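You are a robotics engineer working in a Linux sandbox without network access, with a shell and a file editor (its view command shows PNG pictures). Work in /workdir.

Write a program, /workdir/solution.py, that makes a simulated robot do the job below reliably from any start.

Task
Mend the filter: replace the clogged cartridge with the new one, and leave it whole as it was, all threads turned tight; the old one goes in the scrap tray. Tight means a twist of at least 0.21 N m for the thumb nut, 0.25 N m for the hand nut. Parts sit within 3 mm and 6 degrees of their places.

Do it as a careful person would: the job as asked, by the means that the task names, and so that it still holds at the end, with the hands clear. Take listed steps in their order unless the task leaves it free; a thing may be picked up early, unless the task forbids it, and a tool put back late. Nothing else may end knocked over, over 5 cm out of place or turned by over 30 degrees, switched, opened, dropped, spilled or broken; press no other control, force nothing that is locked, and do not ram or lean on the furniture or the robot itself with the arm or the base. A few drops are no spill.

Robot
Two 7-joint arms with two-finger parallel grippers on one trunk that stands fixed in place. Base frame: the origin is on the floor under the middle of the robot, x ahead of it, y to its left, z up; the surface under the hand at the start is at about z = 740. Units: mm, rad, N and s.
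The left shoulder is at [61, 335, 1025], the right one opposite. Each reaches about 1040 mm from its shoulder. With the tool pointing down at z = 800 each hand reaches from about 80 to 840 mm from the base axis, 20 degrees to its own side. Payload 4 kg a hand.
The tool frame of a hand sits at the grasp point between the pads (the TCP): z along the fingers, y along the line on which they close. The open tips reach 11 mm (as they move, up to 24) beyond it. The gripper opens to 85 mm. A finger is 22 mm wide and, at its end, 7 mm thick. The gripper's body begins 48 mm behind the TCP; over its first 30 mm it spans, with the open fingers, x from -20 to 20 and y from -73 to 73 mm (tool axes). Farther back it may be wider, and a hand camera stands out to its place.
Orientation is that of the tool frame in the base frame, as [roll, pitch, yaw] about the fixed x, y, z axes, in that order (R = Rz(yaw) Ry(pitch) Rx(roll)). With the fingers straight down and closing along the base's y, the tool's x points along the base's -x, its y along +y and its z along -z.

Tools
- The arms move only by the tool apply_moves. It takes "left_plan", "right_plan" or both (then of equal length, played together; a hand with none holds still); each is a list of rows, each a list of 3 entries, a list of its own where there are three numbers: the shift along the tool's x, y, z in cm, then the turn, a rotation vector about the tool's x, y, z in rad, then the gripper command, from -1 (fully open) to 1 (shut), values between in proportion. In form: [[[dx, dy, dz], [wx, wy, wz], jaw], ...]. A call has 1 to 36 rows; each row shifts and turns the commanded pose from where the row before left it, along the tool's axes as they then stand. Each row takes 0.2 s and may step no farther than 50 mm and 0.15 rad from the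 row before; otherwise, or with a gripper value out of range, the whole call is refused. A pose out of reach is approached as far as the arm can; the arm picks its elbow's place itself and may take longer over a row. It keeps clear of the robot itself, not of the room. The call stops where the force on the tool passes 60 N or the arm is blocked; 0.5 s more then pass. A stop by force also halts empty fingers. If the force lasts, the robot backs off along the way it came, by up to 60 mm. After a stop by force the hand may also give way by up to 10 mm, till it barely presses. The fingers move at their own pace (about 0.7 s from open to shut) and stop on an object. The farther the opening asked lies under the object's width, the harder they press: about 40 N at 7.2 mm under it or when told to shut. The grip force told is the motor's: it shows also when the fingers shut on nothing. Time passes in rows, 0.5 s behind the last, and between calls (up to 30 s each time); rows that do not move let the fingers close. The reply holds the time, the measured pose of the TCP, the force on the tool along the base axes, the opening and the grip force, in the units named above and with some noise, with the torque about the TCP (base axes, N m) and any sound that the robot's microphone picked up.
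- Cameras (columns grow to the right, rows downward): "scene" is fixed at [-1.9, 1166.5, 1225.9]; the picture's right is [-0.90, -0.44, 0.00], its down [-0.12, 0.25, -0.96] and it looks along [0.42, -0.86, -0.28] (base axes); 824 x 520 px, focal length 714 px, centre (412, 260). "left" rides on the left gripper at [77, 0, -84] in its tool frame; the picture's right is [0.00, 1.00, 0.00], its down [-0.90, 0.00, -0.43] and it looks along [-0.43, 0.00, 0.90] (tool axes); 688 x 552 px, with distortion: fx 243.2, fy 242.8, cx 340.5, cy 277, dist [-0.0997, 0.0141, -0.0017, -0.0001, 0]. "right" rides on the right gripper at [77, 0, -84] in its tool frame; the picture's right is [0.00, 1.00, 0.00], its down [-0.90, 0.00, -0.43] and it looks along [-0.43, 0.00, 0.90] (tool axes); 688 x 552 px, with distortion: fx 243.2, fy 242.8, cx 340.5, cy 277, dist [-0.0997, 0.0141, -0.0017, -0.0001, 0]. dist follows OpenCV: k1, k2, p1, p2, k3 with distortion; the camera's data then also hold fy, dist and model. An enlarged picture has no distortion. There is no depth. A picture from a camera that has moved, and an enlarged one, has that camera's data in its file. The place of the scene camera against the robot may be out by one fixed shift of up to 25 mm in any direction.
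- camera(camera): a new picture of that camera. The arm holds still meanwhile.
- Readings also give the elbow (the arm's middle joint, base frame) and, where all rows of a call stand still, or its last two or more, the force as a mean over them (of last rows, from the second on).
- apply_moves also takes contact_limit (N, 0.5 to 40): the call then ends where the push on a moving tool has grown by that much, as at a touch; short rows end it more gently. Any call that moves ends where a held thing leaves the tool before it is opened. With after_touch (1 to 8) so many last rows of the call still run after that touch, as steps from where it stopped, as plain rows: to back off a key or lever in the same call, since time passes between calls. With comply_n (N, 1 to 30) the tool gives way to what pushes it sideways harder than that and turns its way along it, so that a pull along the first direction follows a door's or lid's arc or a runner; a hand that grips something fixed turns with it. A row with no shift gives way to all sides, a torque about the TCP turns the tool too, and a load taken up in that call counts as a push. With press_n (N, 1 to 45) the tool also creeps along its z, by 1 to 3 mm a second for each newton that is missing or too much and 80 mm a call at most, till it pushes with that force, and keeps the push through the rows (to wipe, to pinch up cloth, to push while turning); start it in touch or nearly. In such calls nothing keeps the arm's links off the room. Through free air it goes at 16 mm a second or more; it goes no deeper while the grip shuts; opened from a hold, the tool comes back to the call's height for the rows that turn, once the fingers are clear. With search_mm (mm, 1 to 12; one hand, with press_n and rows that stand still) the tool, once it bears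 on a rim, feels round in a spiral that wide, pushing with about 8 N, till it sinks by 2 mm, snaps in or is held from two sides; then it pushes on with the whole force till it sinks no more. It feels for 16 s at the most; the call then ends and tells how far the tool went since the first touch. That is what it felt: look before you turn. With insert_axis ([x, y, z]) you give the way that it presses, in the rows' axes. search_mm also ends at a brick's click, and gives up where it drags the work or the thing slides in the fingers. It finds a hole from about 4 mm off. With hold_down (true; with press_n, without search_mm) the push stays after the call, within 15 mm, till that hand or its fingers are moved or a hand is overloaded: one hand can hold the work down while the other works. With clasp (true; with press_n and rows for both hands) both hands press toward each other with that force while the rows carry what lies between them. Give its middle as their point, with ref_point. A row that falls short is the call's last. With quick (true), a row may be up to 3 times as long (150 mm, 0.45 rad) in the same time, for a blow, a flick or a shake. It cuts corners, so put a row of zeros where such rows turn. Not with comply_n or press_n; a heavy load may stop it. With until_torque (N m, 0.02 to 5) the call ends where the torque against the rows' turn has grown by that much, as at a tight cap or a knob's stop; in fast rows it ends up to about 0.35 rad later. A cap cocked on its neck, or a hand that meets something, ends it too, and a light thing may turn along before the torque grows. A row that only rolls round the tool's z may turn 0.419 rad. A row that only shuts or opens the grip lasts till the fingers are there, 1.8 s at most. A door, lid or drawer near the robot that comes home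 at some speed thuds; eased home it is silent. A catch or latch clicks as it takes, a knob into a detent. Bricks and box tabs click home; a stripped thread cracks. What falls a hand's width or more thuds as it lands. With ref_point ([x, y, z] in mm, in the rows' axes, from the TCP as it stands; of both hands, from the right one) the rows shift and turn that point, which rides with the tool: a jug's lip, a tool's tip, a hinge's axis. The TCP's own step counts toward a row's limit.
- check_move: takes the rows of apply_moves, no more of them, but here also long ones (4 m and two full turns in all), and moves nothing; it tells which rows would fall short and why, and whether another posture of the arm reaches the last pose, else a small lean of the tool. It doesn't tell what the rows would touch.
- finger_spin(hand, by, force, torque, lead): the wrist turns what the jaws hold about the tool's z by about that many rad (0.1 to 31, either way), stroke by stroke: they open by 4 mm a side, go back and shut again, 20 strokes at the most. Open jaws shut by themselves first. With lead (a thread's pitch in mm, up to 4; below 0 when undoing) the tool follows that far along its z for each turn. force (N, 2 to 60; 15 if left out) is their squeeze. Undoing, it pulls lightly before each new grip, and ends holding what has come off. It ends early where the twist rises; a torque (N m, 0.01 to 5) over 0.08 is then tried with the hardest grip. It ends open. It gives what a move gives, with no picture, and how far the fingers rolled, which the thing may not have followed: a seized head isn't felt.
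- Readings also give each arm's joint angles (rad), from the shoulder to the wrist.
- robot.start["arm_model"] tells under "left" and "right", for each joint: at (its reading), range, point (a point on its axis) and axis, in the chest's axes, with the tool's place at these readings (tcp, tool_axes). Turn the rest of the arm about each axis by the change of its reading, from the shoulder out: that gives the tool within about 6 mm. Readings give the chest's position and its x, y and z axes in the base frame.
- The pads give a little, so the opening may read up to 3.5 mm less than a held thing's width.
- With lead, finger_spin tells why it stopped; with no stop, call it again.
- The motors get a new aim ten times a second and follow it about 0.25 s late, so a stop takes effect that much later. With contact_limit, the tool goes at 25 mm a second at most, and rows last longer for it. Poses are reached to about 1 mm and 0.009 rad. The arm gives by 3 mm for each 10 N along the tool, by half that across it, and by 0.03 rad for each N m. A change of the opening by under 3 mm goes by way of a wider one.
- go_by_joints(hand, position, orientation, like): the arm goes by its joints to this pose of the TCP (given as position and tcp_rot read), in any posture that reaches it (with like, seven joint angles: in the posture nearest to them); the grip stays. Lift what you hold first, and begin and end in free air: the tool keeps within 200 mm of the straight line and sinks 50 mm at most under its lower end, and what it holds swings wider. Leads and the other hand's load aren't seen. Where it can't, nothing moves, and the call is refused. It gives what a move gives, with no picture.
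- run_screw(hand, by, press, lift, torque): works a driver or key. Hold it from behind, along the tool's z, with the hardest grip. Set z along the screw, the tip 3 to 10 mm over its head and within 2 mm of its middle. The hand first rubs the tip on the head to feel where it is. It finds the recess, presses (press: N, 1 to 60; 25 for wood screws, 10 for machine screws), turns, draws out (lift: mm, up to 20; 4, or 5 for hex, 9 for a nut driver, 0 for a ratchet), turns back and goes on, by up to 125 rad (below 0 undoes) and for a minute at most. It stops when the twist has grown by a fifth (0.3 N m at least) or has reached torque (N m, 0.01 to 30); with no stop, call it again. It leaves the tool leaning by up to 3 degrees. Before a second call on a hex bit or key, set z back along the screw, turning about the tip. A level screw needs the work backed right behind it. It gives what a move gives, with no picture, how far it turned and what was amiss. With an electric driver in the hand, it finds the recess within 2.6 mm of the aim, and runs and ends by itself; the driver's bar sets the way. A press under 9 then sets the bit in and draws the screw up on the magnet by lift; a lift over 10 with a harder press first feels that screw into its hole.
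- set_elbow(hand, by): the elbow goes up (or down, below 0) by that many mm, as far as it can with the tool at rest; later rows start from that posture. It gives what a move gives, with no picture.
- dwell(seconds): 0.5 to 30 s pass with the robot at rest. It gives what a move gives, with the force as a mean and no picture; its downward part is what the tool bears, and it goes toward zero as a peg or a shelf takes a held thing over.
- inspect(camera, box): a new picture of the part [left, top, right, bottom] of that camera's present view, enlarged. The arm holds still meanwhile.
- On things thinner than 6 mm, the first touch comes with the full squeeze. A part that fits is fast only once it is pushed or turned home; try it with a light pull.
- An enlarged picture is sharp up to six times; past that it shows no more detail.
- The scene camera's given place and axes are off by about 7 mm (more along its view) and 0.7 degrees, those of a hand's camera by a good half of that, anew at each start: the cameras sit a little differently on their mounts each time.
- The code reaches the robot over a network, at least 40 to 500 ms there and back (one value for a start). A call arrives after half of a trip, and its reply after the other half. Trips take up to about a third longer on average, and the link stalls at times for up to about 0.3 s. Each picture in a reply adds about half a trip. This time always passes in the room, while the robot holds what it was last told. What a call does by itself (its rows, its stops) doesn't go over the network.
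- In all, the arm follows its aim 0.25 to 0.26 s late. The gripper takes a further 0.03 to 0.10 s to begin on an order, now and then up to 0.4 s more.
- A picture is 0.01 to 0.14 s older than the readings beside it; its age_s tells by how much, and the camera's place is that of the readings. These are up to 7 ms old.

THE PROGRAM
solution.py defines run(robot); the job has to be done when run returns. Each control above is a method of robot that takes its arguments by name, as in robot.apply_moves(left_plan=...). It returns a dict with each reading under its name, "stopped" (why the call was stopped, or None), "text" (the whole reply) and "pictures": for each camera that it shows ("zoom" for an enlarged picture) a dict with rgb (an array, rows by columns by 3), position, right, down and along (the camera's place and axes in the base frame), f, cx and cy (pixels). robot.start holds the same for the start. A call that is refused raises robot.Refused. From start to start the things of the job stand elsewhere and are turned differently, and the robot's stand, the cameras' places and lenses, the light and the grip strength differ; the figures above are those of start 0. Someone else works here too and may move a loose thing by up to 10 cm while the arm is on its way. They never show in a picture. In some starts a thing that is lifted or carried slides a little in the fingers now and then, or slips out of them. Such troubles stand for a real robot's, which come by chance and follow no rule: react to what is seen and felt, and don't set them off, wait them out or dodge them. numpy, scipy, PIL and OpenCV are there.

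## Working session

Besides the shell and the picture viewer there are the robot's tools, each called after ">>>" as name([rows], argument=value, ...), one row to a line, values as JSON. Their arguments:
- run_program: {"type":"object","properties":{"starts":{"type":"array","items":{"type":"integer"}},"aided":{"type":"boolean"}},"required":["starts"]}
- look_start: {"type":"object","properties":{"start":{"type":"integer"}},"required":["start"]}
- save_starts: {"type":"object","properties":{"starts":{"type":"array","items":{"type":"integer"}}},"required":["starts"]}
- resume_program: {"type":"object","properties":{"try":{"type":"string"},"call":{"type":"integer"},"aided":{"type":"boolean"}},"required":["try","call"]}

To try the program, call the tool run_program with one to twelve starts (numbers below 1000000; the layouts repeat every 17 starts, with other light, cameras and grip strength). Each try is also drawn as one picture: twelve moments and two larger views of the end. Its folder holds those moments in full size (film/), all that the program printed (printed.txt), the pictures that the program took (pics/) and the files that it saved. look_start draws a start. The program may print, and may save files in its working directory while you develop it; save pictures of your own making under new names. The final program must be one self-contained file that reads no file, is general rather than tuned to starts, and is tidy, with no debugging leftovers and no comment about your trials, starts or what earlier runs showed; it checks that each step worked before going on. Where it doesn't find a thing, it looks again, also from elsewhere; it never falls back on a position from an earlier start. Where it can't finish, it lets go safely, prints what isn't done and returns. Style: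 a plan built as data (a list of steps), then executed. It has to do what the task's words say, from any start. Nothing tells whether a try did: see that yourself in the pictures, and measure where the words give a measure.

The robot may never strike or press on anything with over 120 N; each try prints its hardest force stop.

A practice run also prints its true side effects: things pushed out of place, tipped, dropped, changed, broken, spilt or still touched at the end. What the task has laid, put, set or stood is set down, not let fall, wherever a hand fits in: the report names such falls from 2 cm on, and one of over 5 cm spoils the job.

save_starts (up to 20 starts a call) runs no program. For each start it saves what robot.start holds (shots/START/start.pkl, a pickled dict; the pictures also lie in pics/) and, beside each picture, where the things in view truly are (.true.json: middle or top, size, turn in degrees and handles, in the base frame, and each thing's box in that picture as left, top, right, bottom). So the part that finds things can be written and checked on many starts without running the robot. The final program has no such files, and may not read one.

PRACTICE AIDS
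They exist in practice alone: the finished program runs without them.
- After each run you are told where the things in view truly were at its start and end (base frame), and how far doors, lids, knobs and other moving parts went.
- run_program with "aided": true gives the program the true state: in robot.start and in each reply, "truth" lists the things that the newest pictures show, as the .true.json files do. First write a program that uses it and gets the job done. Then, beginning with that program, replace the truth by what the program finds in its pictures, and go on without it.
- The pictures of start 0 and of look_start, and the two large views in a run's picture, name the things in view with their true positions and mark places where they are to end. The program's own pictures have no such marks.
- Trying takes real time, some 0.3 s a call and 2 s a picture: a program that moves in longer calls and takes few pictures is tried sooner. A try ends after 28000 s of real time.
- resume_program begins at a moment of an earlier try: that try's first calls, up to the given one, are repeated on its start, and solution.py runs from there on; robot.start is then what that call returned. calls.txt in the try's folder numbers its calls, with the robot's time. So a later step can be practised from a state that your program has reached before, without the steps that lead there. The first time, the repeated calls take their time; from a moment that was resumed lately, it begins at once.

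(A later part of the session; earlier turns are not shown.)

```bash
cd /workdir && cat src/22_fallen.py && sed -n 1,330p src/30_job.py
```

```text
# ---------------------------------------------------------------- seeing a part that fell

WAYS = np.exp(1j * np.arange(48) * math.tau / 48)


def newly_covered(views, relief, bare):
    """The cells of the table that were free and that the views now show covered, though nothing known stands there."""
    seen = sum(view.seen for view in views)
    covered = sum(view.seen & ~view.bare for view in views)
    return binary_opening(bare & (seen >= 2) & (covered >= 0.75 * seen) & (grown(relief, 9.0) <= TABLE), np.ones((3, 3)))


def fallen_places(views, part, relief, bare, near):
    """Where a part that fell may lie, the likeliest first: spots of its colour, above all where the table is newly covered."""
    size = np.abs(corners(part)).max() / CELL
    covered = newly_covered(views, relief, bare)
    highest = grown(relief, 21.0) + part.height + part.width
    levels = TABLE + np.array([10.0, 25.0, 40.0, 60.0, 85.0, 105.0, 120.0, 140.0, 165.0])
    scores = []
    for z in levels:
        looks = [view.colour(part.colour, MAP, z) for view in views]
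        spots = [(ring_mean(likeness, 0, size) - ring_mean(likeness, size + 1, size + 5), ring_mean(seen, 0, size + 5) > 0.99)
                 for likeness, seen in looks]
        total = sum(np.sqrt(np.maximum(spot, 0)) * whole for spot, whole in spots)
        scores.append(total / np.maximum(sum(whole for _, whole in spots), 2) * (z < highest))
    level = levels[np.argmax(scores, axis=0)]
    within, round_it = ring_mean(covered, 0, size + 2), ring_mean(covered, size + 5, size + 10)
    likely = np.maximum(ramp(within, 0.0, 0.4), 0.6 * (bare | (grown(relief, 30.0) > TABLE)))
    score = likely * np.max(scores, axis=0) + 0.25 * (within - round_it)
    score *= 0.6 + 0.4 * np.exp(-np.linalg.norm(MAP - near, axis=2) / 150.0)
    return [np.array([*MAP[cell], level[cell]]) for cell in best_cells(score, MAP, 20, 40.0, 0.05)]


@functools.cache
def corners(part):
    """Points round both ends of the piece that a part is gripped by, about the middle of that piece."""
    rim = [(way.real * part.width / 2, way.imag * part.width / 2) for way in WAYS[::2]]
    if part is BAR:
        rim = [(x * along, y * across) for along, across in ((49, 8), (45, 12)) for x in (-1, 1) for y in (-1, 1)]
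    return np.array([(x, y, end * part.piece / 2) for x, y in rim for end in (-1, 1)])


def silhouettes(view, part, middles, axes):
    """For each pose, pixels round the piece's silhouette and the way out at each, as complex numbers."""
    points = middles[:, None] + corners(part) @ axes.transpose(0, 2, 1)
    u, v, _ = view.project(points[..., :2], points[..., 2])
    centre = (u + 1j * v).mean(axis=1, keepdims=True)
    arms = u + 1j * v - centre
    lengthwise = np.exp(1j * np.angle(arms @ corners(part)[:, 0 if part is BAR else 2]))[:, None]
    support = ((arms / lengthwise)[..., None] / WAYS).real.max(axis=1)
    rays = np.exp(1j * np.angle(WAYS.real * max(part.piece / part.width, 1 + 2 * (part is BAR)) + 1j * WAYS.imag))
    reach = support[:, None] / np.maximum((rays[:, None] / WAYS).real, 1e-3)
    return centre + lengthwise * rays * reach.min(axis=2), lengthwise * WAYS[reach.argmin(axis=2)]


def pose_scores(view, part, middles, axes, gap):
    """How well each pose's silhouette parts the part's colour from what is round it, judged `gap` to either side."""
    edge, out = silhouettes(view, part, middles, axes)
    out *= gap * view.picture["f"] / np.linalg.norm(middles[0] - view.place)
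    inner, outer = (cv2.remap(view.tones, at.real.astype(np.float32), at.imag.astype(np.float32), cv2.INTER_LINEAR,
                              borderMode=cv2.BORDER_REPLICATE) for at in (edge - out, edge + out))
    within, without = (COLOURS[part.colour](*np.moveaxis(tones - view.table_tones, -1, 0)) for tones in (inner, outer))
    contrast = np.tanh(np.linalg.norm(inner - outer, axis=2) / 0.15)
    return (contrast * ramp(within, -1.0, 1.0) + np.tanh(2 * (within - without))).mean(axis=1) / 2


def breed_pose(views, part, middle, axes, resting):
    """The score, middle and axes of the best pose near a given one. A resting pose only slides and spins."""
    random = np.random.default_rng(0)
    loose = float(not resting)
    freedom = np.array([[[0.7, 0.7, 1.2 * loose]], [np.array([loose, loose, 1.0]) * 0.8 / np.abs(corners(part)).max()]])
    middles, axes = np.array([middle], float), np.array([axes])
    for spread in np.geomspace(6.0, 0.25, 22):
        parents = np.arange(120) % len(middles)
        change = random.normal(size=(2, len(parents), 3)) * spread * freedom * (np.arange(len(parents)) >= len(middles))[:, None]
        middles, axes = middles[parents] + change[0], turn(change[1]) @ axes[parents]
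        scores = np.mean([pose_scores(view, part, middles, axes, 0.6 + spread) for view in views], axis=0)
        best = np.argsort(-scores)[:8]
        middles, axes = middles[best], axes[best]
    return scores.max() - 0.12 * loose, middles[0], axes[0]


def fit_pose(views, part, guess, floor):
    """The score, middle and axes of the part's piece near a guess: standing or lying on a floor, or leaning somehow."""
    standing = (0.0, part.height - part.piece / 2)
    lying = standing if part is BAR else (math.pi / 2, part.radius)
    starts = [(Rotation.from_euler("xyz", [roll, 0.0, math.radians(yaw)]).as_matrix(), floor + rest)
              for yaw, (roll, rest) in ((0, standing), (30, lying), (75, lying), (120, lying), (165, lying))]
    resting = max((breed_pose(views, part, [*guess[:2], z], axes, True) for axes, z in starts), key=lambda fit: fit[0])
    leaning = [breed_pose(views, part, *start, False) for start in [resting[1:]] + [(guess, axes) for axes, _ in starts]]
    NOTE("   poses", round(resting[0], 2), [round(fit[0], 2) for fit in leaning])
    return max([resting, *leaning], key=lambda fit: fit[0])


def top_end(views, part, middle, axes):
    """The way from the foot of a fitted part to its top, as far as its shape tells."""
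    if part.tell:
        width, piece, rise = part.tell
        ends = middle + np.outer([rise, -rise], axes[:, 2])
        first, second = np.sum([pose_scores(view, replace(part, width=width, piece=piece), ends, np.array([axes] * 2), 1.0)
                                for view in views], axis=0)
        NOTE("tell", first, second)
        return axes[:, 2] * math.copysign(1.0, first - second)
    return axes[:, 2] * math.copysign(1.0, axes[2, 2])


def shows_mark(view, part, xy, z):
    """Whether a face shows the ring that is on the part's underside."""
    radii = part.mark + np.arange(-2.5, 2.5, 0.2)
    light = view.sample(xy + radii[:, None, None] * np.column_stack([WAYS.real, WAYS.imag]), z)[0][..., 0]
    NOTE("   mark", part.name, np.median(np.ptp(light, axis=0)))
    return np.median(np.ptp(light, axis=0)) > 0.22


# ---------------------------------------------------------------- the job

class Job:
    """What the robot knows of the things, and the steps of the plan."""

    def __init__(self, robot):
        self.robot = robot
        self.hands = {side: Hand(robot, side) for side in ("left", "right")}
        self.hand = self.hands["left"]
        self.first = {hand: (View(robot.start["pictures"][side], hand.rot), hand.pos) for side, hand in self.hands.items()}
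        self.mount = np.zeros(6)
        self.bare = None            # the table that was free at the start
        self.axis = None            # of the filter's rod
        self.inlet = 0.0            # the way from the rod to the cartridge that is changed
        self.tray = None
        self.fitted = [CARBON, OLD, BAR, THUMB_NUT, COVER, WASHER, HAND_NUT]
        self.raised = {HAND_NUT: 0.0, THUMB_NUT: 0.0}    # over their seats
        self.places = {}            # of the parts that stand on the table
        self.yaws = {}
        self.spots = {}             # kept free for parts to be put on
        self.lost = set()
        self.balked = []            # poses of the hand in which a fallen part could not be taken
        self.scrapped = False

    # ------------------------------------------------------------ looking

    def look(self):
        side = self.hand.side
        return View(self.robot.camera(camera=side)["pictures"][side], self.hand.rot, self.mount, rows=FINGER_ROW)

    def look_closely(self, xy, z, radius):
        hand = self.hand
        lens, tcp = self.first[hand]
        ring = np.column_stack([xy + radius * unit(np.arange(8) * math.pi / 4).T, np.full(8, z)])
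        ring = tcp + (ring - hand.pos) @ hand.rot @ lens.tool.T
        pixels = np.array(lens.project(ring[:, :2], ring[:, 2])[:2])
        size = np.array(lens.tones.shape[1::-1])
        half = np.minimum(np.maximum(np.ptp(pixels, axis=1) / 2, size / 12), size / 2 - 1)
        middle = np.clip((pixels.min(axis=1) + pixels.max(axis=1)) / 2, half, size - half - 1)
        box = [int(v) for v in (*(middle - half), *(middle + half))]
        view = View(self.robot.inspect(camera=hand.side, box=box)["pictures"]["zoom"], hand.rot, self.mount)
        view.table_tones = lens.table_tones
        return view

    def sight(self, part, xy, foot, yaw=0.0, reach=10.0):
        """The part's outline in a close look at where it is thought to be, or None."""
        z = foot + part.height
        return locate(self.look_closely(xy, z, outline(part)[0].max() + reach + 6), part, xy, z, yaw, reach)

    def hover(self, xy, height=HIGH):
        """Bring the camera straight over a place, or as near to that as the arm gets."""
        xy = np.maximum(xy, [NEAREST, -np.inf])
        heading = self.hand.easy_heading(xy)
        self.travel(self.hand.reachable([*(xy + CAMERA_BEHIND * unit(heading)), height]), heading)

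    def look_down_on(self, xy, height=HIGH):
        self.hover(xy, height)
        return self.look()

    def stands(self, xy):
        """Pictures of a place, then from places round it."""
        yield self.look_down_on(xy)
        for shift in ((0, 130), (0, -130), (-130, 0), (110, 0), (0, 300), (0, -300)):
            yield self.look_down_on(xy + shift, HIGH + 50)

    def pick_out(self, view, part, bare, near=None):
        """The part on the table in this picture, proved by its outline, or None."""
        score, yaws = loose_places(view, part, bare)
        score *= ~disc(self.axis, 85)
        if near is not None:
            score *= 0.5 + 0.5 * ramp(np.linalg.norm(MAP - near, axis=2), 300, 100)
        for cell in best_cells(score, MAP, 3, 25.0, 0.15):
            fit = self.sight(part, MAP[cell], TABLE, yaws[cell])
            if fit:
                last = self.yaws.get(part, 0.0)
                fit.yaw = last + wrap(2 * (fit.yaw - last)) / 2
                self.places[part], self.yaws[part] = fit.xy, fit.yaw
                return fit
        return None

    def find(self, part):
        """Look for a part on the table. Gives its outline and a picture from straight over it."""
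        near = self.places.get(part, self.axis)
        for view in self.stands(near):
            fit = self.pick_out(view, part, view.bare, near)
            if fit:
                return fit, (view if np.linalg.norm(fit.xy - view.place[:2]) < 50 else self.look_down_on(fit.xy))
        raise Lost(part, "does not stand on the table")

    def find_filter(self):
        """See where the filter stands now, by the topmost part on it."""
        top = self.fitted[-1]
        for view in self.stands(self.axis):
            middle = bowl_place(view, self.axis, 150.0)
            if top in (CARBON, OLD, NEW):
                if self.find_caps(view, middle):
                    return
                continue
            for guess in (self.axis, middle):
                fit = self.sight(top, guess, self.foot(top), self.bar_yaw(view, guess), reach=15.0)
                if fit and (fit.share > 0.75 or math.dist(fit.xy, self.axis) < 3.0):
                    return self.follow(top, fit)
        raise Trouble("the filter is not to be seen")

    def bar_yaw(self, view, xy):
        yaws = colour_scores(view, BAR, patch(xy, 90.0, 1.5), self.foot(BAR) + BAR.height)[1]
        return yaws[len(yaws) // 2, len(yaws) // 2]

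    def find_caps(self, view, middle):
        """Measure the open filter by its cartridges. The one that stays has the green cap."""
        ways = np.radians(np.arange(0, 360, 5))
        caps = [patch(middle + SPIGOT * unit(way), 10.0, 2.0) for way in ways]
        redness = np.array([view.sample(cap, self.foot(CARBON) + CARBON.height)[0][..., 1].mean() for cap in caps])
        greenest = np.argmin(redness)
        NOTE("caps", np.degrees(ways[greenest]), redness[greenest], redness[greenest - 36], middle - self.axis)
        carbon = self.sight(CARBON, middle + SPIGOT * unit(ways[greenest]), self.foot(CARBON))
        if not carbon or redness[greenest - len(ways) // 2] - redness[greenest] < 0.2:
            return False
        if self.fitted[-1] is not CARBON:
            fit = self.sight(self.fitted[-1], 2 * middle - carbon.xy, self.foot(CARBON), reach=14.0)
            if not fit:
                return False
            other = fit.xy
        elif np.linalg.norm(carbon.xy - self.seat(CARBON)[0]) < 1.5:
            return True
        else:
            other = 2 * bowl_place(self.look_closely(middle, BOWL_TOP, 85.0), middle, 8.0) - carbon.xy
        self.axis, self.inlet = (carbon.xy + other) / 2, math.atan2(*(other - carbon.xy)[::-1])
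        return True

    def follow(self, part, fit):
        """Take the filter's place from a part on it. One that is not threaded has some play."""
        shift = fit.xy - self.seat(part)[0]
        self.axis = self.axis + shift * (1.0 if part.lead or np.linalg.norm(shift) > 2.0 else 0.5)
        if part is BAR:
            self.inlet += wrap(2 * (fit.yaw - self.inlet)) / 2

    def find_tray(self):
        for view in self.stands(self.axis if self.tray is None else self.tray[0]):
            self.tray = tray_place(view)
            if self.tray:
                return self.tray
        raise Trouble("the scrap tray is not to be seen")

    # ------------------------------------------------------------ finding the way

    def known_relief(self):
        """How high the filter, the tray and the parts stand at each cell of the map."""
        layers = [(slab(self.axis, self.inlet, (156, 156)), PLATE_TOP), (slab(self.axis, self.inlet, (206, 16)), TABLE + 24),
                  (disc(self.axis, BOWL_RADIUS), BOWL_TOP), (disc(self.axis, COVER.radius), TABLE + COVER.seat),
                  (disc(self.seat(NEW)[0], 7), BOWL_TOP + 4), (disc(self.axis, 5), ROD_TOP)]
        if self.tray:
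            layers += [(slab(*self.tray, np.add(TRAY_SIZE[:2], margin)), z)
                       for margin, z in ((6, TABLE + TRAY_SIZE[2]), (-16, TRAY_FLOOR))]
        height = np.full(MAP.shape[:2], TABLE, np.float32)
        for where, z in layers:
            height[where] = z
        things = [(part, self.seat(part)[0], self.inlet, self.foot(part)) for part in self.fitted]
        for part, xy, yaw, foot in things + [(part, xy, self.yaws.get(part), TABLE) for part, xy in self.places.items()]:
            body = slab(xy, yaw, (2 * BAR.radius, BAR.width)) if part is BAR else disc(xy, part.width / 2)
            height = np.maximum(height, body * np.float32(foot + part.height + part.pip))
            if part is COVER:
                height = np.maximum(height, disc(xy, part.radius) * np.float32(foot + part.height - part.piece))
        return height

    def relief(self):
        """The same, with whatever else hides the table taken to lean back as the leaflet does."""
        known = self.known_relief()
        hidden = (np.cumsum(self.bare, axis=0) > 0) & ~self.bare & (grown(known, 18.0) <= TABLE)
        hidden = binary_opening(hidden, np.ones((13, 13)))
        depth = cv2.dilate(np.cumsum(hidden, axis=0, dtype=np.float32) * CELL, np.ones((1, 15))) * hidden
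        return np.maximum(known, TABLE + np.clip(LEAFLET_SLOPE * (depth - 9.0), 0.0, LEAFLET_HEIGHT))

    def travel(self, pos, heading, lean=0.0):
        """Take the empty hand up, over everything, and down to a pose."""
        hand = self.hand
        pos = np.array(pos, float)
        level = max(pos[2], HIGH)
        if np.linalg.norm(pos[:2] - hand.aim[:2]) > 15 or math.hypot(heading - hand.heading, lean - hand.lean) > 0.1:
            if hand.aim[2] < level - 1:
                hand.go(hand.reachable([*hand.aim[:2], level], hand.heading, hand.lean))
            hand.go(hand.reachable([*pos[:2], level], heading, lean), heading, lean)
        hand.go(pos, heading, lean, hold=2)

    def carry(self, pos, heading, lean=0.0, margin=9.0):
        """Take the held part to a pose. It stays close over the table and rises only to pass over things."""
        hand, part = self.hand, self.hand.load
        relief, highest = grown(self.relief(), margin), CLEAR + part.grip
        underside = np.array([(*(share * part.radius * unit(way)), -part.grip)
                              for share in (0.0, 0.4, 0.7, 1.0) for way in np.angle(WAYS)])

        def level(x, y, heading, lean):
            ahead = part.aside * unit(heading)
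            points = np.vstack([hand_skin(part.width) @ tool_axes(heading, lean).T, underside + [*ahead, 0.0]])
            z = (map_values(relief, points[:, :2] + [x, y]) - points[:, 2]).max() + GAP
            if np.linalg.norm([x, y] + ahead - self.axis) < 95.0 + part.radius:
                z = max(z, part.free + part.grip)
            return highest if hand.stretch(np.array([x, y, z]), heading, lean) else min(z, highest)

        poses = np.linspace([*hand.aim[:2], hand.heading, hand.lean], [*pos[:2], heading, lean], 50)
        levels = np.round([level(*pose) for pose in poses])
        levels = np.minimum(levels + (levels.min() - levels) % 42.0, levels.max())
        levels = np.minimum(np.maximum.accumulate(levels), np.maximum.accumulate(levels[::-1])[::-1])
        NOTE("carry", part.name, [(z - part.grip - TABLE, len(list(g))) for z, g in itertools.groupby(levels.tolist())])
        start = 0
        for z, legs in itertools.groupby(np.maximum(levels[:-1], levels[1:])):
            stop = start + len(list(legs))
            for pose in poses[[start, stop]]:
                goal = hand.reachable([*pose[:2], z], *pose[2:])
                if np.linalg.norm(goal - hand.aim) > 3.0 or abs(pose[2] - hand.heading) > 0.01:
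                    hand.go(goal, *pose[2:])
            start = stop
        hand.go(pos, heading, lean, hold=1)

    def lean_for(self, xy, heading, heights):
        """The least lean with which the hand reaches all these heights over a place, or None."""
        for lean in sorted(np.linspace(-0.48, 0.48, 25), key=abs):
            if not any(self.hand.stretch(np.array([*xy, z]), heading, lean) for z in heights):
                return float(lean)
        return None

    def choose_pose(self, view, part, xy, liked, yaw=None):
        """The heading and lean that leave the hand most room round a part on the table."""
        blocked = (view.seen & ~view.bare).astype(np.float32)
        if COVER in self.places and part is not COVER:
            blocked[disc(self.places[COVER], COVER.radius + 5)] = 3.0
        blocked = cv2.GaussianBlur(blocked, (0, 0), 2.0)
        easy = self.hand.easy_heading(xy)
        headings = easy + (np.linspace(-2.25, 2.25, 19) if yaw is None else wrap(yaw - easy + np.array([0, math.pi])))
        jaw = part.width / 2
        outposts = [(ahead, side * left, weight) for ahead in (-12, 12) for side in (-1, 1)
                    for left, weight in ((jaw + 12, 3.0), (jaw + 26, 2.0), (60, 1.0), (78, 1.0))]
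        outposts += [(ahead, left, 0.7) for ahead in (-65, -90, -115) for left in (-25, 0, 25)]
        options = []
        for heading in headings[np.abs(headings - easy) < SWING]:
            tcp = xy - part.aside * unit(heading)
            lean = self.lean_for(tcp, heading, [TABLE + part.grip, TABLE + part.grip + HOVER])
            if lean is not None:
                cost = 40 * abs(lean) + (0.8 * abs(heading - liked) if yaw is None else 4.0 * abs(wrap(heading - yaw)))
                for ahead, left, weight in outposts:
                    cost += weight * map_values(blocked, tcp + ahead * unit(heading) + left * unit(heading + math.pi / 2))
                options.append((cost, float(heading), lean))
        if not options:
            raise Trouble(f"the {part.name} is out of reach")
        return min(options)[1:]

    def choose_spot(self, part, taken=False):
        """The free place on the table that is best for a part: room all round, well in reach, near the filter."""
        room = cv2.distanceTransform((self.bare > taken).astype(np.uint8), cv2.DIST_L2, 5) * CELL
        score = ramp(room - part.radius, 0, 50 if part is COVER else 80)
        edge = np.argmax(self.bare, axis=0) * CELL + MAP[0, 0, 0]
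        score = np.minimum(score, ramp(MAP[..., 0] - np.median(edge[self.bare.any(axis=0)]), -100, 170))
        for other, xy in [*self.spots.items(), *self.places.items()]:
            if other is not part:
                gap = np.linalg.norm(MAP - xy, axis=2) - other.radius - part.radius
                score = np.minimum(score, ramp(gap, 0, 100 if COVER in (part, other) else 75 if NEW in (part, other) else 55))
        reach = np.linalg.norm(MAP - self.hand.shoulder[:2], axis=2) - part.aside * np.array([[[1]], [[-1]]])
        score = np.minimum(score, np.minimum(ramp(reach[0], 255, 310), ramp(reach[1], 620, 570)))
        best = peak(score - np.linalg.norm(MAP - self.axis, axis=2) / 3000)
        if score[best] < 0.25:
            raise Trouble(f"there is no room on the table for the {part.name}")
        self.spots[part] = MAP[best]

    # ------------------------------------------------------------ gripping and letting go

    @staticmethod
    def over(part, xy, z, heading):
        """Where the TCP has to be for the middle of the held part to be over a place."""
        return np.array([*(xy - part.aside * unit(heading)), z])

    def let_go(self, part, rise=HOVER):
        hand = self.hand
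        hand.load = None
        hand.set_jaw(max(hand.width, part.width) + 14, 2)
        if not hand.to_height(hand.aim[2] + rise, step=20):
            raise Trouble(f"the hand did not come clear of the {part.name}")

    def grip(self, part, xy, foot, heading, lean=0.0, squeeze=85.0):
        """Take a last look at a part, lower the hand round it and shut the fingers."""
        hand = self.hand
        hand.jaw = jaw_for(part.width + 14)
        self.travel(self.over(part, xy, foot + part.grip + HOVER, heading), heading, lean)
        fit = self.sight(part, xy, foot, heading)
        if not fit:
            raise Trouble(f"the {part.name} is not where it was")
        if part is BAR:
            heading += wrap(2 * (fit.yaw - heading)) / 2
        height = foot + part.grip
        hand.go(self.over(part, fit.xy, height + max(part.height + 30 - part.grip, 0) + 8, heading), heading, hold=1)
        hand.settle()
        hand.to_height(height, step=5, contact_limit=6)
        if hand.aim[2] > height + 2.0:
            hand.to_height(height + HOVER)
            raise Trouble(f"the fingers met something over the {part.name}")
        hand.settle(0.6)
        hand.set_jaw(part.width - squeeze, 2)
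        if abs(hand.width - part.width) > 4.0:
            self.let_go(part)
            raise Trouble(f"the fingers did not close on the {part.name}")
        hand.take(part)
        return fit

    def check_hold(self, part):
        """See that the part has not slid in the fingers."""
        hand = self.hand
        xy = hand.pos[:2] + part.aside * unit(hand.heading)
        fit = self.sight(part, xy, hand.pos[2] - part.grip, hand.heading, reach=6.0)
        NOTE("hold", part.name, fit and ((fit.xy - xy) @ turn([0, 0, hand.heading])[:2, :2]).round(2), fit and (round(fit.swell, 2), round(fit.share, 2)), hand.width)
        if not fit or np.linalg.norm(fit.xy - xy) > 2.8:
            raise Trouble(f"the {part.name} has slid in the fingers")

    def lower(self, lowest=TABLE + 10.0, force=4.0):
        """Lower the held part until it rests."""
        self.hand.to_height(lowest, step=5, contact_limit=force)
        NOTE("lower", self.hand.load.name, round(self.hand.pos[2] - self.hand.load.grip, 1), self.hand.force, self.hand.stopped)

    def clear_spot(self, part, liked):
        """With the hand still empty, see that the part's spot is free. Gives the heading to put it down with."""
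        taken = False
        for _ in range(5):
            if part not in self.spots:
                self.choose_spot(part, taken)
            spot = self.spots[part]
            view = self.look_down_on(spot)
            under = disc(spot, part.radius + 25)
            if (view.seen & ~view.bare)[under].mean() < 0.03:
                return self.choose_pose(view, part, spot, liked)[0]
            NOTE("spot taken", part.name, spot)
```

```bash
cd /workdir && sed -n 331,871p src/30_job.py
```

```text
            taken = taken | (under & ~view.bare)
            del self.spots[part]
        raise Trouble(f"there is no free spot for the {part.name}")

    def put_down(self, part, heading):
        """Stand the held part on its spot."""
        spot = self.spots[part]
        self.carry(self.over(part, spot, TABLE + part.grip + GAP, heading), heading, self.hand.lean)
        self.lower()
        self.places[part], self.yaws[part] = self.spots.pop(part), heading
        self.let_go(part)
        if not self.sight(part, spot, TABLE, heading):
            raise Lost(part, "does not stand where it was put")

    def pick_up(self, part, liked):
        """Take a part from the table so that it hangs straight under an upright hand."""
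        for _ in range(3):
            fit, view = self.find(part)
            heading, lean = self.choose_pose(view, part, fit.xy, liked, fit.yaw if part is BAR else None)
            if lean:
                self.clear_spot(part, heading)
            self.grip(part, fit.xy, TABLE, heading, lean)
            del self.places[part]
            self.hand.go(self.hand.aim + [0, 0, GAP], step=10)
            if not lean:
                return
            self.put_down(part, self.hand.easy_heading(self.spots[part]))
        raise Trouble(f"the {part.name} could not be taken upright")

    # ------------------------------------------------------------ at the filter

    def foot(self, part):
        """The height of a part's foot while it is on the filter."""
        return TABLE + part.seat + self.raised.get(part, 0.0)

    def seat(self, part):
        """Where a part belongs in the filter, and the heading of a hand that misses the rod there."""
        easy = self.hand.easy_heading(self.axis)
        aside = {OLD: SPIGOT, NEW: SPIGOT, CARBON: -SPIGOT, BAR: 0.0}.get(part)
        if aside is None:
            return self.axis, easy
        return self.axis + aside * unit(self.inlet), easy + wrap(2 * (self.inlet - easy)) / 2

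    def draw_off(self, part):
        """Lift the held part straight up until it is free of the filter."""
        hand = self.hand
        start = hand.aim[2]
        if not hand.to_height(start + 12, step=4, contact_limit=10) or hand.force[2] < -8.0:
            hand.to_height(start, step=4, contact_limit=20)
            self.let_go(part)
            raise Trouble(f"the {part.name} does not come off")
        self.fitted.remove(part)
        hand.go([*hand.aim[:2], part.free + part.grip], step=20)

    def slide_on(self, part, heading):
        """Lower the held part over the rod or its spigot until it rests on its seat or on its thread."""
        hand = self.hand
        xy, foot = self.seat(part)[0], TABLE + part.seat + part.travel
        self.carry(self.over(part, xy, part.free + part.grip, heading), heading)
        self.check_hold(part)
        if part is COVER:
            hand.settle(1.5)
            hand.move(self.over(part, xy, foot + part.grip + 52, heading), step=20, hold=1)
        hand.settle()
        self.lower(foot + part.grip - 10, 6.0)
        if hand.pos[2] > foot + part.grip + 3.0:
            hand.feel_in()
            NOTE("felt in", hand.pos[2] - foot - part.grip, hand.pos[:2] - xy, hand.force, hand.stopped)
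        if abs(hand.pos[2] - foot - part.grip) > 4.0:
            raise Trouble(f"the {part.name} did not go on")
        self.fitted.append(part)
        self.raised[part] = part.travel

    def confirm(self, part):
        """See that a part sits in its place on the filter."""
        xy = self.seat(part)[0]
        fit = self.sight(part, xy, self.foot(part), self.inlet)
        if not fit or np.linalg.norm(fit.xy - xy) > 4.0:
            self.fitted.remove(part)
            raise Lost(part, "does not sit in its place")
        self.follow(part, fit)

    def still_threaded(self):
        """Pull lightly at the held nut; the hand goes back down if the thread holds."""
        hand = self.hand
        start = hand.aim[2]
        for lift in (PULL, 2 * PULL):
            hand.to_height(start + lift, hold=3)
            NOTE("pull", round(start, 1), lift, hand.force, hand.width)
            if hand.force[2] < -3.0:
                hand.to_height(start)
                return True
        return False

    def stroke(self, part, heading, **options):
        """Turn the held nut to this heading and go with its travel. False where the turn was cut short."""
        hand = self.hand
        before = hand.heading
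        whole = hand.move(hand.aim + [0, 0, part.lead * (heading - before) / math.tau], heading, **options)
        self.raised[part] += part.lead * (hand.heading - before) / math.tau
        NOTE("stroke", round(self.raised[part], 1), hand.pos - hand.aim, hand.force, hand.twist, round(hand.joints[6], 2), hand.stopped)
        return whole

    def wind_back(self, part, heading):
        """Open, turn back to this heading and shut again."""
        hand = self.hand
        hand.load = None
        hand.set_jaw(part.width + 10)
        hand.go([*self.axis, self.foot(part) + part.grip], heading, hold=1)
        hand.settle(0.8)
        hand.set_jaw(part.width - 5)
        hand.load = part
        hand.check_load()

    # ------------------------------------------------------------ the steps

    def survey(self):
        """Find the filter, the tray and the free table; measure the camera's mount."""
        views = [view for view, _ in self.first.values()]
        guesses = filter_places(views, views[0].bare | views[1].bare)
        side, other = ("right", "left") if guesses and guesses[0][1] < 0 else ("left", "right")
        hand = self.hand = self.hands[side]
        self.hands[other].stow()
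        hand.go(hand.reachable([*hand.aim[:2], HIGH + 75]))
        hand.unwind()
        middle = guesses[0] if guesses else np.array([450.0, 0.0])
        outward = math.copysign(1.0, hand.shoulder[1])
        for shift in ((-40, 430), (0, 200), (0, -240), (0, 0)):
            xy = middle + np.multiply(shift, [1, outward])
            views.append(self.look_down_on(xy, HIGH + 50))
        self.bare = functools.reduce(np.logical_or, [view.bare for view in views])
        for guess in filter_places(views, self.bare):
            if self.measure_rod(guess):
                break
        else:
            raise Trouble("the filter is not to be seen")
        self.inlet = self.bar_yaw(self.look_down_on(self.axis), self.axis)
        for view in views[2:]:
            self.tray = self.tray or tray_place(view)
        scores = [loose_places(view, NEW, self.bare)[0] for view in views]
        total = np.sum(np.maximum(scores, 0), axis=0) * ~disc(self.axis, 110)
        self.places[NEW] = MAP[peak(total)]

    def lay_out(self):
        """Make sure of the new cartridge, and choose where the other parts are to stand meanwhile."""
        self.bare |= disc(self.find(NEW)[0].xy, 45.0)
        for part in (COVER, BAR, HAND_NUT, THUMB_NUT, WASHER):
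            self.choose_spot(part)
        NOTE("survey", self.axis, math.degrees(self.inlet), self.tray, self.places.values(), [(p.name, xy) for p, xy in self.spots.items()])

    def measure_rod(self, guess):
        """See the hand nut from several sides: that gives the rod's place and the camera's mount."""
        hand = self.hand
        foot = TABLE + HAND_NUT.seat
        top = foot + HAND_NUT.height
        self.look_down_on(guess)
        fit = self.sight(HAND_NUT, guess, foot, reach=25.0)
        if not fit:
            return False
        sightings = []
        for swing, behind, rise in ((0, 77, 120), (0, 0, 65), (-1.9, 0, 65), (-1.9, 60, 65), (1.9, 0, 110), (1.9, 0, 65)):
            heading = hand.easy_heading(fit.xy) + swing
            hand.go(hand.reachable([*(fit.xy + behind * unit(heading)), top + rise]), heading, hold=2)
            view = self.look_closely(fit.xy, top, 42.0)
            seen = locate(view, HAND_NUT, fit.xy, top, reach=18.0)
            if seen:
                sightings.append((view, seen.points))
        if len(sightings) < 5:
            return False
        mount, axis, scatter = calibrate(sightings, top, HAND_NUT.face, fit.xy)
        NOTE("calibrated", mount.round(4), axis.round(2), round(scatter, 2), len(sightings))
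        if scatter < 0.4:
            self.mount, self.axis = mount, axis
        return scatter < 0.4

    def unscrew(self, part):
        if part not in self.fitted:
            return
        hand = self.hand
        down = self.clear_spot(part, hand.easy_heading(self.axis) + SWING)
        self.find_filter()
        easy = hand.easy_heading(self.axis)
        self.follow(part, self.grip(part, self.axis, self.foot(part), easy - SWING))
        for _ in range(12):
            self.stroke(part, easy + SWING)
            if self.raised[part] > part.travel - 0.5 * part.lead and not self.still_threaded():
                hand.set_jaw(0.0)
                self.draw_off(part)
                return self.put_down(part, down)
            self.raised[part] = min(self.raised[part], part.travel)
            self.wind_back(part, easy - SWING)
        self.let_go(part)
        raise Trouble(f"the {part.name} does not come off")

    def take_off(self, part):
        if part not in self.fitted:
            return
        down = self.clear_spot(part, self.seat(part)[1])
        self.find_filter()
        xy, heading = self.seat(part)
        self.follow(part, self.grip(part, xy, self.foot(part), heading if part is BAR else down))
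        self.draw_off(part)
        self.put_down(part, down)

    def scrap(self, part):
        if self.scrapped:
            return
        hand = self.hand
        middle, yaw = self.find_tray()
        heading = hand.easy_heading(middle)
        sides = turn([0.0, 0.0, yaw])[:2, :2]
        heights = [TRAY_FLOOR + part.grip, TRAY_FLOOR + part.grip + 55]
        for inward in np.linspace(0, 60, 7):
            xy = middle + sides @ np.clip(inward * unit(heading) @ sides, [-36, -22], [36, 22])
            lean = self.lean_for(xy, heading, heights)
            if lean == 0:
                break
        if lean is None:
            raise Trouble("the scrap tray is out of reach")
        NOTE("tray", middle, xy, lean)
        if part in self.fitted:
            self.find_filter()
            self.grip(part, self.seat(part)[0], self.foot(part), self.seat(part)[1])
            self.draw_off(part)
        else:
            self.pick_up(part, heading)
        heading = heading if lean else hand.heading
        self.carry([*(xy - 35 * math.sin(lean) * unit(heading)), heights[1]], heading, lean, margin=9.0 + 50.0 * abs(lean))
        self.lower()
        rests = hand.pos[2] < heights[0] + 12.0
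        self.let_go(part, 50.0)
        if np.linalg.norm(self.find_tray()[0] - middle) > 15.0 or not rests:
            raise Lost(part, "may have missed the tray")
        self.places[part], self.scrapped = xy, True

    def put_on(self, part):
        """Set a part on the filter. One that fell into its place is lifted and seated anew."""
        if part in (BAR, NEW):
            self.find_filter()
        xy, heading = self.seat(part)
        if part in self.fitted:
            self.grip(part, xy, self.foot(part), heading)
            self.draw_off(part)
        else:
            self.pick_up(part, heading)
        self.slide_on(part, heading if part in (BAR, NEW) else self.hand.heading)
        self.let_go(part)
        self.confirm(part)

    def screw_on(self, part):
        hand = self.hand
        easy = hand.easy_heading(self.axis)
        if part in self.fitted:
            self.grip(part, self.axis, self.foot(part), easy + SWING, squeeze=5.0)
        else:
            self.pick_up(part, easy + 1.5)
            self.slide_on(part, hand.heading)
            hand.set_jaw(part.width - 5)
            hand.go(hand.aim, easy + SWING)
        hand.to_height(hand.aim[2] - 1.5)
        caught = False
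        for count in range(14):
            if not self.stroke(part, easy - SWING, until_torque=0.12) and self.raised[part] < 1.5 * part.lead:
                break
            caught = caught or self.still_threaded()
            if not caught:
                self.raised[part] = part.travel
                if count == 3:
                    self.draw_off(part)
                    self.lost.add(part)
                    raise Trouble(f"the {part.name} does not catch its thread")
                hand.to_height(self.foot(part) + part.grip, step=3, contact_limit=5)
            self.raised[part] = max(self.raised[part], 0.0)
            self.wind_back(part, easy + SWING)
            if not caught:
                hand.to_height(hand.aim[2] - 1.5)
        self.raised[part] = 0.0
        self.wind_back(part, easy)
        tight = any(hand.tighten(part) for _ in range(3))
        self.let_go(part)
        self.confirm(part)
        if not tight:
            raise Trouble(f"the {part.name} is not tight")

    def stand_back(self):
        self.rise()
        self.look()

    # ------------------------------------------------------------ when a step fails

    def rise(self):
        """Bring the empty hand up, with the elbow upright."""
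        hand = self.hand
        hand.go(hand.reachable([*hand.aim[:2], max(hand.aim[2], HIGH)], hand.heading, hand.lean))
        hand.aim = hand.reachable(hand.aim)
        hand.unwind()

    def free_hand(self):
        """Let go of a part on the filter; stand any other on the table."""
        hand, part = self.hand, self.hand.load
        if part in self.fitted:
            self.let_go(part)
        elif part:
            self.lost.add(part)
            if part not in self.spots:
                self.choose_spot(part)
            self.put_down(part, hand.heading)
        else:
            hand.set_jaw(hand.width + 14)

    def track_down(self, part, near):
        """Search the table and the filter for a part. Gives its piece's middle and axes, and the way to its top."""
        seat, seat_height = self.seat(part)[0], TABLE + part.seat + part.travel
        in_place = [np.array([*seat, seat_height + part.height - part.piece / 2])] if math.dist(near, seat) < 40 else []
        outside = self.axis + [0.0, math.copysign(400.0, self.hand.shoulder[1])]
        rounds = ((near, 1.0, 0.55), (self.axis, 2.2, 0.5), (self.axis, -2.2, 0.45), (outside, 2.2, 0.45))
        views, tried, best = [], [], (0.0,)
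        for middle, spread, enough in rounds:
            views += [self.look_down_on(xy, HIGH + 50) for xy in middle + spread * TRIANGLE]
            self.bare |= functools.reduce(np.logical_or, [view.bare for view in views])
            relief = self.known_relief()
            covered = newly_covered(views, relief, self.bare)
            guesses = in_place + fallen_places(views, part, relief, self.bare, near)
            for guess in [guess for guess in guesses if all(math.dist(guess, other) > 20 for other in tried)][:5]:
                tried.append(guess)
                floor = seat_height if math.dist(guess[:2], seat) < 12 else np.median(relief[disc(guess[:2], part.width / 2)])
                score, *pose = self.examine(part, guess, floor)
                score += 0.15 * covered[disc(pose[0][:2], part.radius)].any()
                NOTE("   fitted", part.name, guess, floor, round(score, 2), pose[0], pose[2])
                best = max(best, (score, *pose), key=lambda fit: fit[0])
                if score > 0.72:
                    break
            if best[0] > enough:
                return best[1:]
        raise Trouble(f"the {part.name} is not to be seen")

    def examine(self, part, guess, floor):
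        """Look closely at a place from three sides: how well the part fits there, its pose and the way to its top."""
        views = []
        for shift in TRIANGLE:
            self.hover(guess[:2] + shift, max(HIGH, guess[2] + 200))
            views.append(self.look_closely(guess[:2], guess[2], part.radius + part.height / 2 + 24))
        score, middle, axes = fit_pose(views, part, guess, floor)
        return score, middle, axes, top_end(views, part, middle, axes)

    def upside_down(self, part, middle):
        top = middle[2] + part.piece / 2
        self.hover(middle[:2], max(top + 150, HIGH - 80))
        return shows_mark(self.look_closely(middle[:2], top, part.face + 12), part, middle[:2], top)

    def all_round(self, xy):
        return self.hand.easy_heading(xy) + np.linspace(-2.25, 2.25, 13)

    def holds(self, part, middle, axes, up):
        """The ways to hold a fallen part: the heading, the point between the jaws and the width there."""
        lengthwise = axes[:, 0] if part is BAR else up
        way = math.atan2(lengthwise[1], lengthwise[0])
        slack = max(np.abs(corners(part) @ axes.T @ lengthwise).max() - 15.0, 0.0)
        holds = [(heading, middle + slide * lengthwise, part.width)
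                 for heading in (self.all_round(middle) if abs(lengthwise[2]) > 0.99 else (way, way + math.pi))
                 for slide in np.unique(np.linspace(-slack, slack, 5))]
        if abs(up[2]) < 0.2 and part not in (BAR, COVER):
            holds += [(way + side * math.pi / 2, middle + up * part.pip / 2, part.height + part.pip) for side in (-1, 1)]
        holds = [(self.hand.within_range(middle, heading), point, width) for heading, point, width in holds]
        return [hold for hold in holds if abs(hold[0] - self.hand.easy_heading(middle)) < SWING]

    def plan_regrip(self, part, middle, axes, up):
        """How to take a fallen part and set it on its spot as near to upright as may be.

        Gives the width to close on, the two poses of the hand and the way that the part's top will then point, or None.
        """
        hand, spot, relief = self.hand, self.spots[part], self.relief()
        reliefs = np.dstack([grown(relief, margin) for margin in (0.0, 3.0, 12.0)])
        piece = corners(part) @ axes.T

        def cost(skin, tcp, heading, lean, gap, swing=0.0):
            points = tcp + skin @ tool_axes(heading, lean).T
            touches, tight, near = (points[:, 2:] - map_values(reliefs, points[:, :2])).min(axis=0) < gap
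            if touches or any(hand.stretch(tcp + [0, 0, rise], heading, lean) for rise in (0, 60)):
                return math.inf
            return lean ** 2 + 0.3 * abs(abs(heading - hand.easy_heading(tcp)) - swing) + 8 * tight + near

        options = []
        pad = [(across, 0.0, depth) for across in (-7.0, 0.0, 7.0) for depth in (6.0, 12.0, 16.0, 19.0)]
        for (heading, between, width), lean, point in itertools.product(
                self.holds(part, middle, axes, up), np.radians(range(-60, 50, 5)), pad):
            tool, skin = tool_axes(heading, lean), hand_skin(min(width + 10, 85.0))
            tcp = between - tool @ point
            held = (middle - tcp) @ tool
            over_body = (skin - held) @ (up @ tool) + part.piece / 2
            if held[2] + (piece @ tool[:, 2]).min() < -24 or (part is COVER and over_body.min() < 1.0):
                continue
            grip_cost = cost(skin, tcp, heading, lean, 0.5) + np.abs(point).sum() / 20 + np.linalg.norm(between - middle) / 60
            grip_cost += sum(10.0 * np.exp(-np.linalg.norm(tcp - at) / 25 - 2 * math.hypot(heading - way, lean - tip))
                             for at, way, tip in self.balked)
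            tilt = math.atan2(up[:2] @ unit(heading), up[2])
            ends = [(lean + wrap(tilt - pitch), pitch, 5 * abs(pitch)) for pitch in (0.0, math.pi / 2, -math.pi / 2)]
            for end_lean, pitch, price in [(lean, None, 20.0)] if width != part.width else ends[:1] if part is BAR else ends:
                rest = part.height - part.piece / 2 if pitch == 0 else part.radius
                if (grip_cost < math.inf and -1.14 < end_lean < 0.88
                        and rest + ((skin - held) @ tool_axes(0.0, end_lean)[2]).min() > -2.0):
                    options.append((grip_cost + end_lean ** 2 + price, width, (tcp, heading, lean), skin, held, end_lean, rest, pitch))
        for _, width, grip, skin, held, lean, rest, pitch in sorted(options, key=lambda option: option[0]):
            ends = [([*spot, TABLE + rest] - tool_axes(heading, lean) @ held, heading, lean) for heading in self.all_round(spot)]
            costs = [cost(skin, *end, -2.5, abs(pitch or 0.0)) for end in ends]
            if min(costs) < math.inf:
                end = ends[np.argmin(costs)]
                return width, grip, end, tool_axes(*end[1:]) @ (up @ tool_axes(*grip[1:]))
        return None

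    def regrip(self, part, width, grip, end):
        """Take a fallen part in one pose of the hand and set it down in another."""
        hand = self.hand
        hand.jaw = jaw_for(width + 10)
        self.balked.append(grip)
        self.travel(grip[0] + [0, 0, 60], *grip[1:])
        hand.settle(1.0)
        hand.to_height(grip[0][2] + 30, step=5, contact_limit=8)
        hand.settle()
        hand.to_height(grip[0][2], step=5, contact_limit=6)
        NOTE("   at part", hand.pos - grip[0], hand.stopped)
        if hand.aim[2] > grip[0][2] + 4.0:
            raise Trouble(f"the fingers met something over the {part.name}")
        hand.set_jaw(0.0, 2)
        NOTE("   shut", hand.width)
        if abs(hand.width - width) > 4.0:
            raise Trouble(f"the fingers did not close on the {part.name}")
        if not hand.to_height(hand.aim[2] + 15, step=4, contact_limit=12):
            raise Trouble(f"the {part.name} is caught")
        self.balked.clear()
        hand.take(part)
        self.carry(end[0] + [0, 0, GAP], *end[1:], margin=45.0)
        self.lower()
        NOTE("   set down", hand.pos - end[0])
        self.let_go(part)

    def retrieve(self, part):
        """Find a part that got away. Unless it fell where it belongs, stand it on a free place."""
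        if part in self.fitted:
            self.fitted.remove(part)
        near, expected = self.places.pop(part, self.hand.aim[:2]), np.zeros(3)
        with contextlib.suppress(Trouble):
            self.find_filter()
        for _ in range(7):
            middle, axes, up = self.track_down(part, near)
            near, foot = middle[:2], middle[2] + part.piece / 2 - part.height
            standing = abs(up[2]) > 0.96 and foot > TABLE - 8
            if standing:
                up = np.array([0.0, 0.0, -1.0 if part.mark and self.upside_down(part, middle) else 1.0])
            elif up @ expected < -0.7:
                up = -up
            NOTE("   found", part.name, middle, up)
            if standing and up[2] > 0:
                self.raised[part] = float(np.clip(foot - TABLE - part.seat, 0.0, part.travel))
                if (abs(foot - self.foot(part)) < 3.0 and np.linalg.norm(near - self.seat(part)[0]) < 4.0
                        and (part is not BAR or abs(axes[:2, 0] @ unit(self.inlet)) > 0.997)):
                    self.fitted.append(part)
                    break
                if abs(foot - TABLE) < 3.5 and self.relief()[disc(near, part.radius + 30)].max() <= TABLE:
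                    self.places[part], self.yaws[part] = near, math.atan2(axes[1, 0], axes[0, 0])
                    self.spots.pop(part, None)
                    break
            self.clear_spot(part, self.hand.heading)
            plan = self.plan_regrip(part, middle, axes, up)
            in_tray = self.tray and map_values(slab(*self.tray, TRAY_SIZE[:2]), near) and middle[2] < TRAY_FLOOR + 42
            if part is OLD and in_tray and (self.balked or not plan):
                self.places[part], self.scrapped = near, True
                break
            if not plan:
                raise Trouble(f"the hand cannot get at the {part.name}")
            width, grip, end, expected = plan
            NOTE("   regrip", width, grip[0], np.degrees(grip[1:]), end[0], np.degrees(end[1:]), expected)
            self.regrip(part, width, grip, end)
            near = self.spots[part]
            self.rise()
        else:
            raise Trouble(f"the {part.name} could not be stood up")
        self.lost.remove(part)

    def recover(self):
        """After a step has failed: empty the hand, and see where things are."""
        self.free_hand()
        self.rise()
        for stray in list(self.lost):
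            self.retrieve(stray)
        if self.axis is not None:
            self.find_filter()

    def give_up(self):
        """Set down what the hand holds, and bring it clear."""
        for action in (self.free_hand, self.free_hand, self.rise):
            try:
                action()
            except (Trouble, self.robot.Refused) as trouble:
                print(f"leaving off: {trouble}")

    def attempt(self, action, part):
        """Do a step, picking up after what goes wrong. False where it could not be done."""
        for count in range(ATTEMPTS):
            NOTE("STEP", action, part and part.name)
            try:
                if count:
                    self.recover()
                elif self.axis is not None:
                    self.rise()
                getattr(self, action)(*([part] if part else []))
                return True
            except (Trouble, self.robot.Refused) as trouble:
                NOTE("TROUBLE", trouble)
                print(f"{action}: {trouble}")
                if isinstance(trouble, Lost):
                    self.lost.add(trouble.part)
        return False


PLAN = [
    ("survey", None),
    ("lay_out", None),
    ("unscrew", HAND_NUT),
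    ("take_off", WASHER),
    ("take_off", COVER),
    ("unscrew", THUMB_NUT),
    ("take_off", BAR),
    ("scrap", OLD),
    ("put_on", NEW),
    ("put_on", BAR),
    ("screw_on", THUMB_NUT),
    ("put_on", COVER),
    ("put_on", WASHER),
    ("screw_on", HAND_NUT),
    ("stand_back", None),
]


def run(robot):
    job = Job(robot)
    for index, (action, part) in enumerate(PLAN):
        if not job.attempt(action, part):
            job.give_up()
            print("Not done:", "; ".join(f"{step} {thing.name}" if thing else step for step, thing in PLAN[index:]))
            return
```

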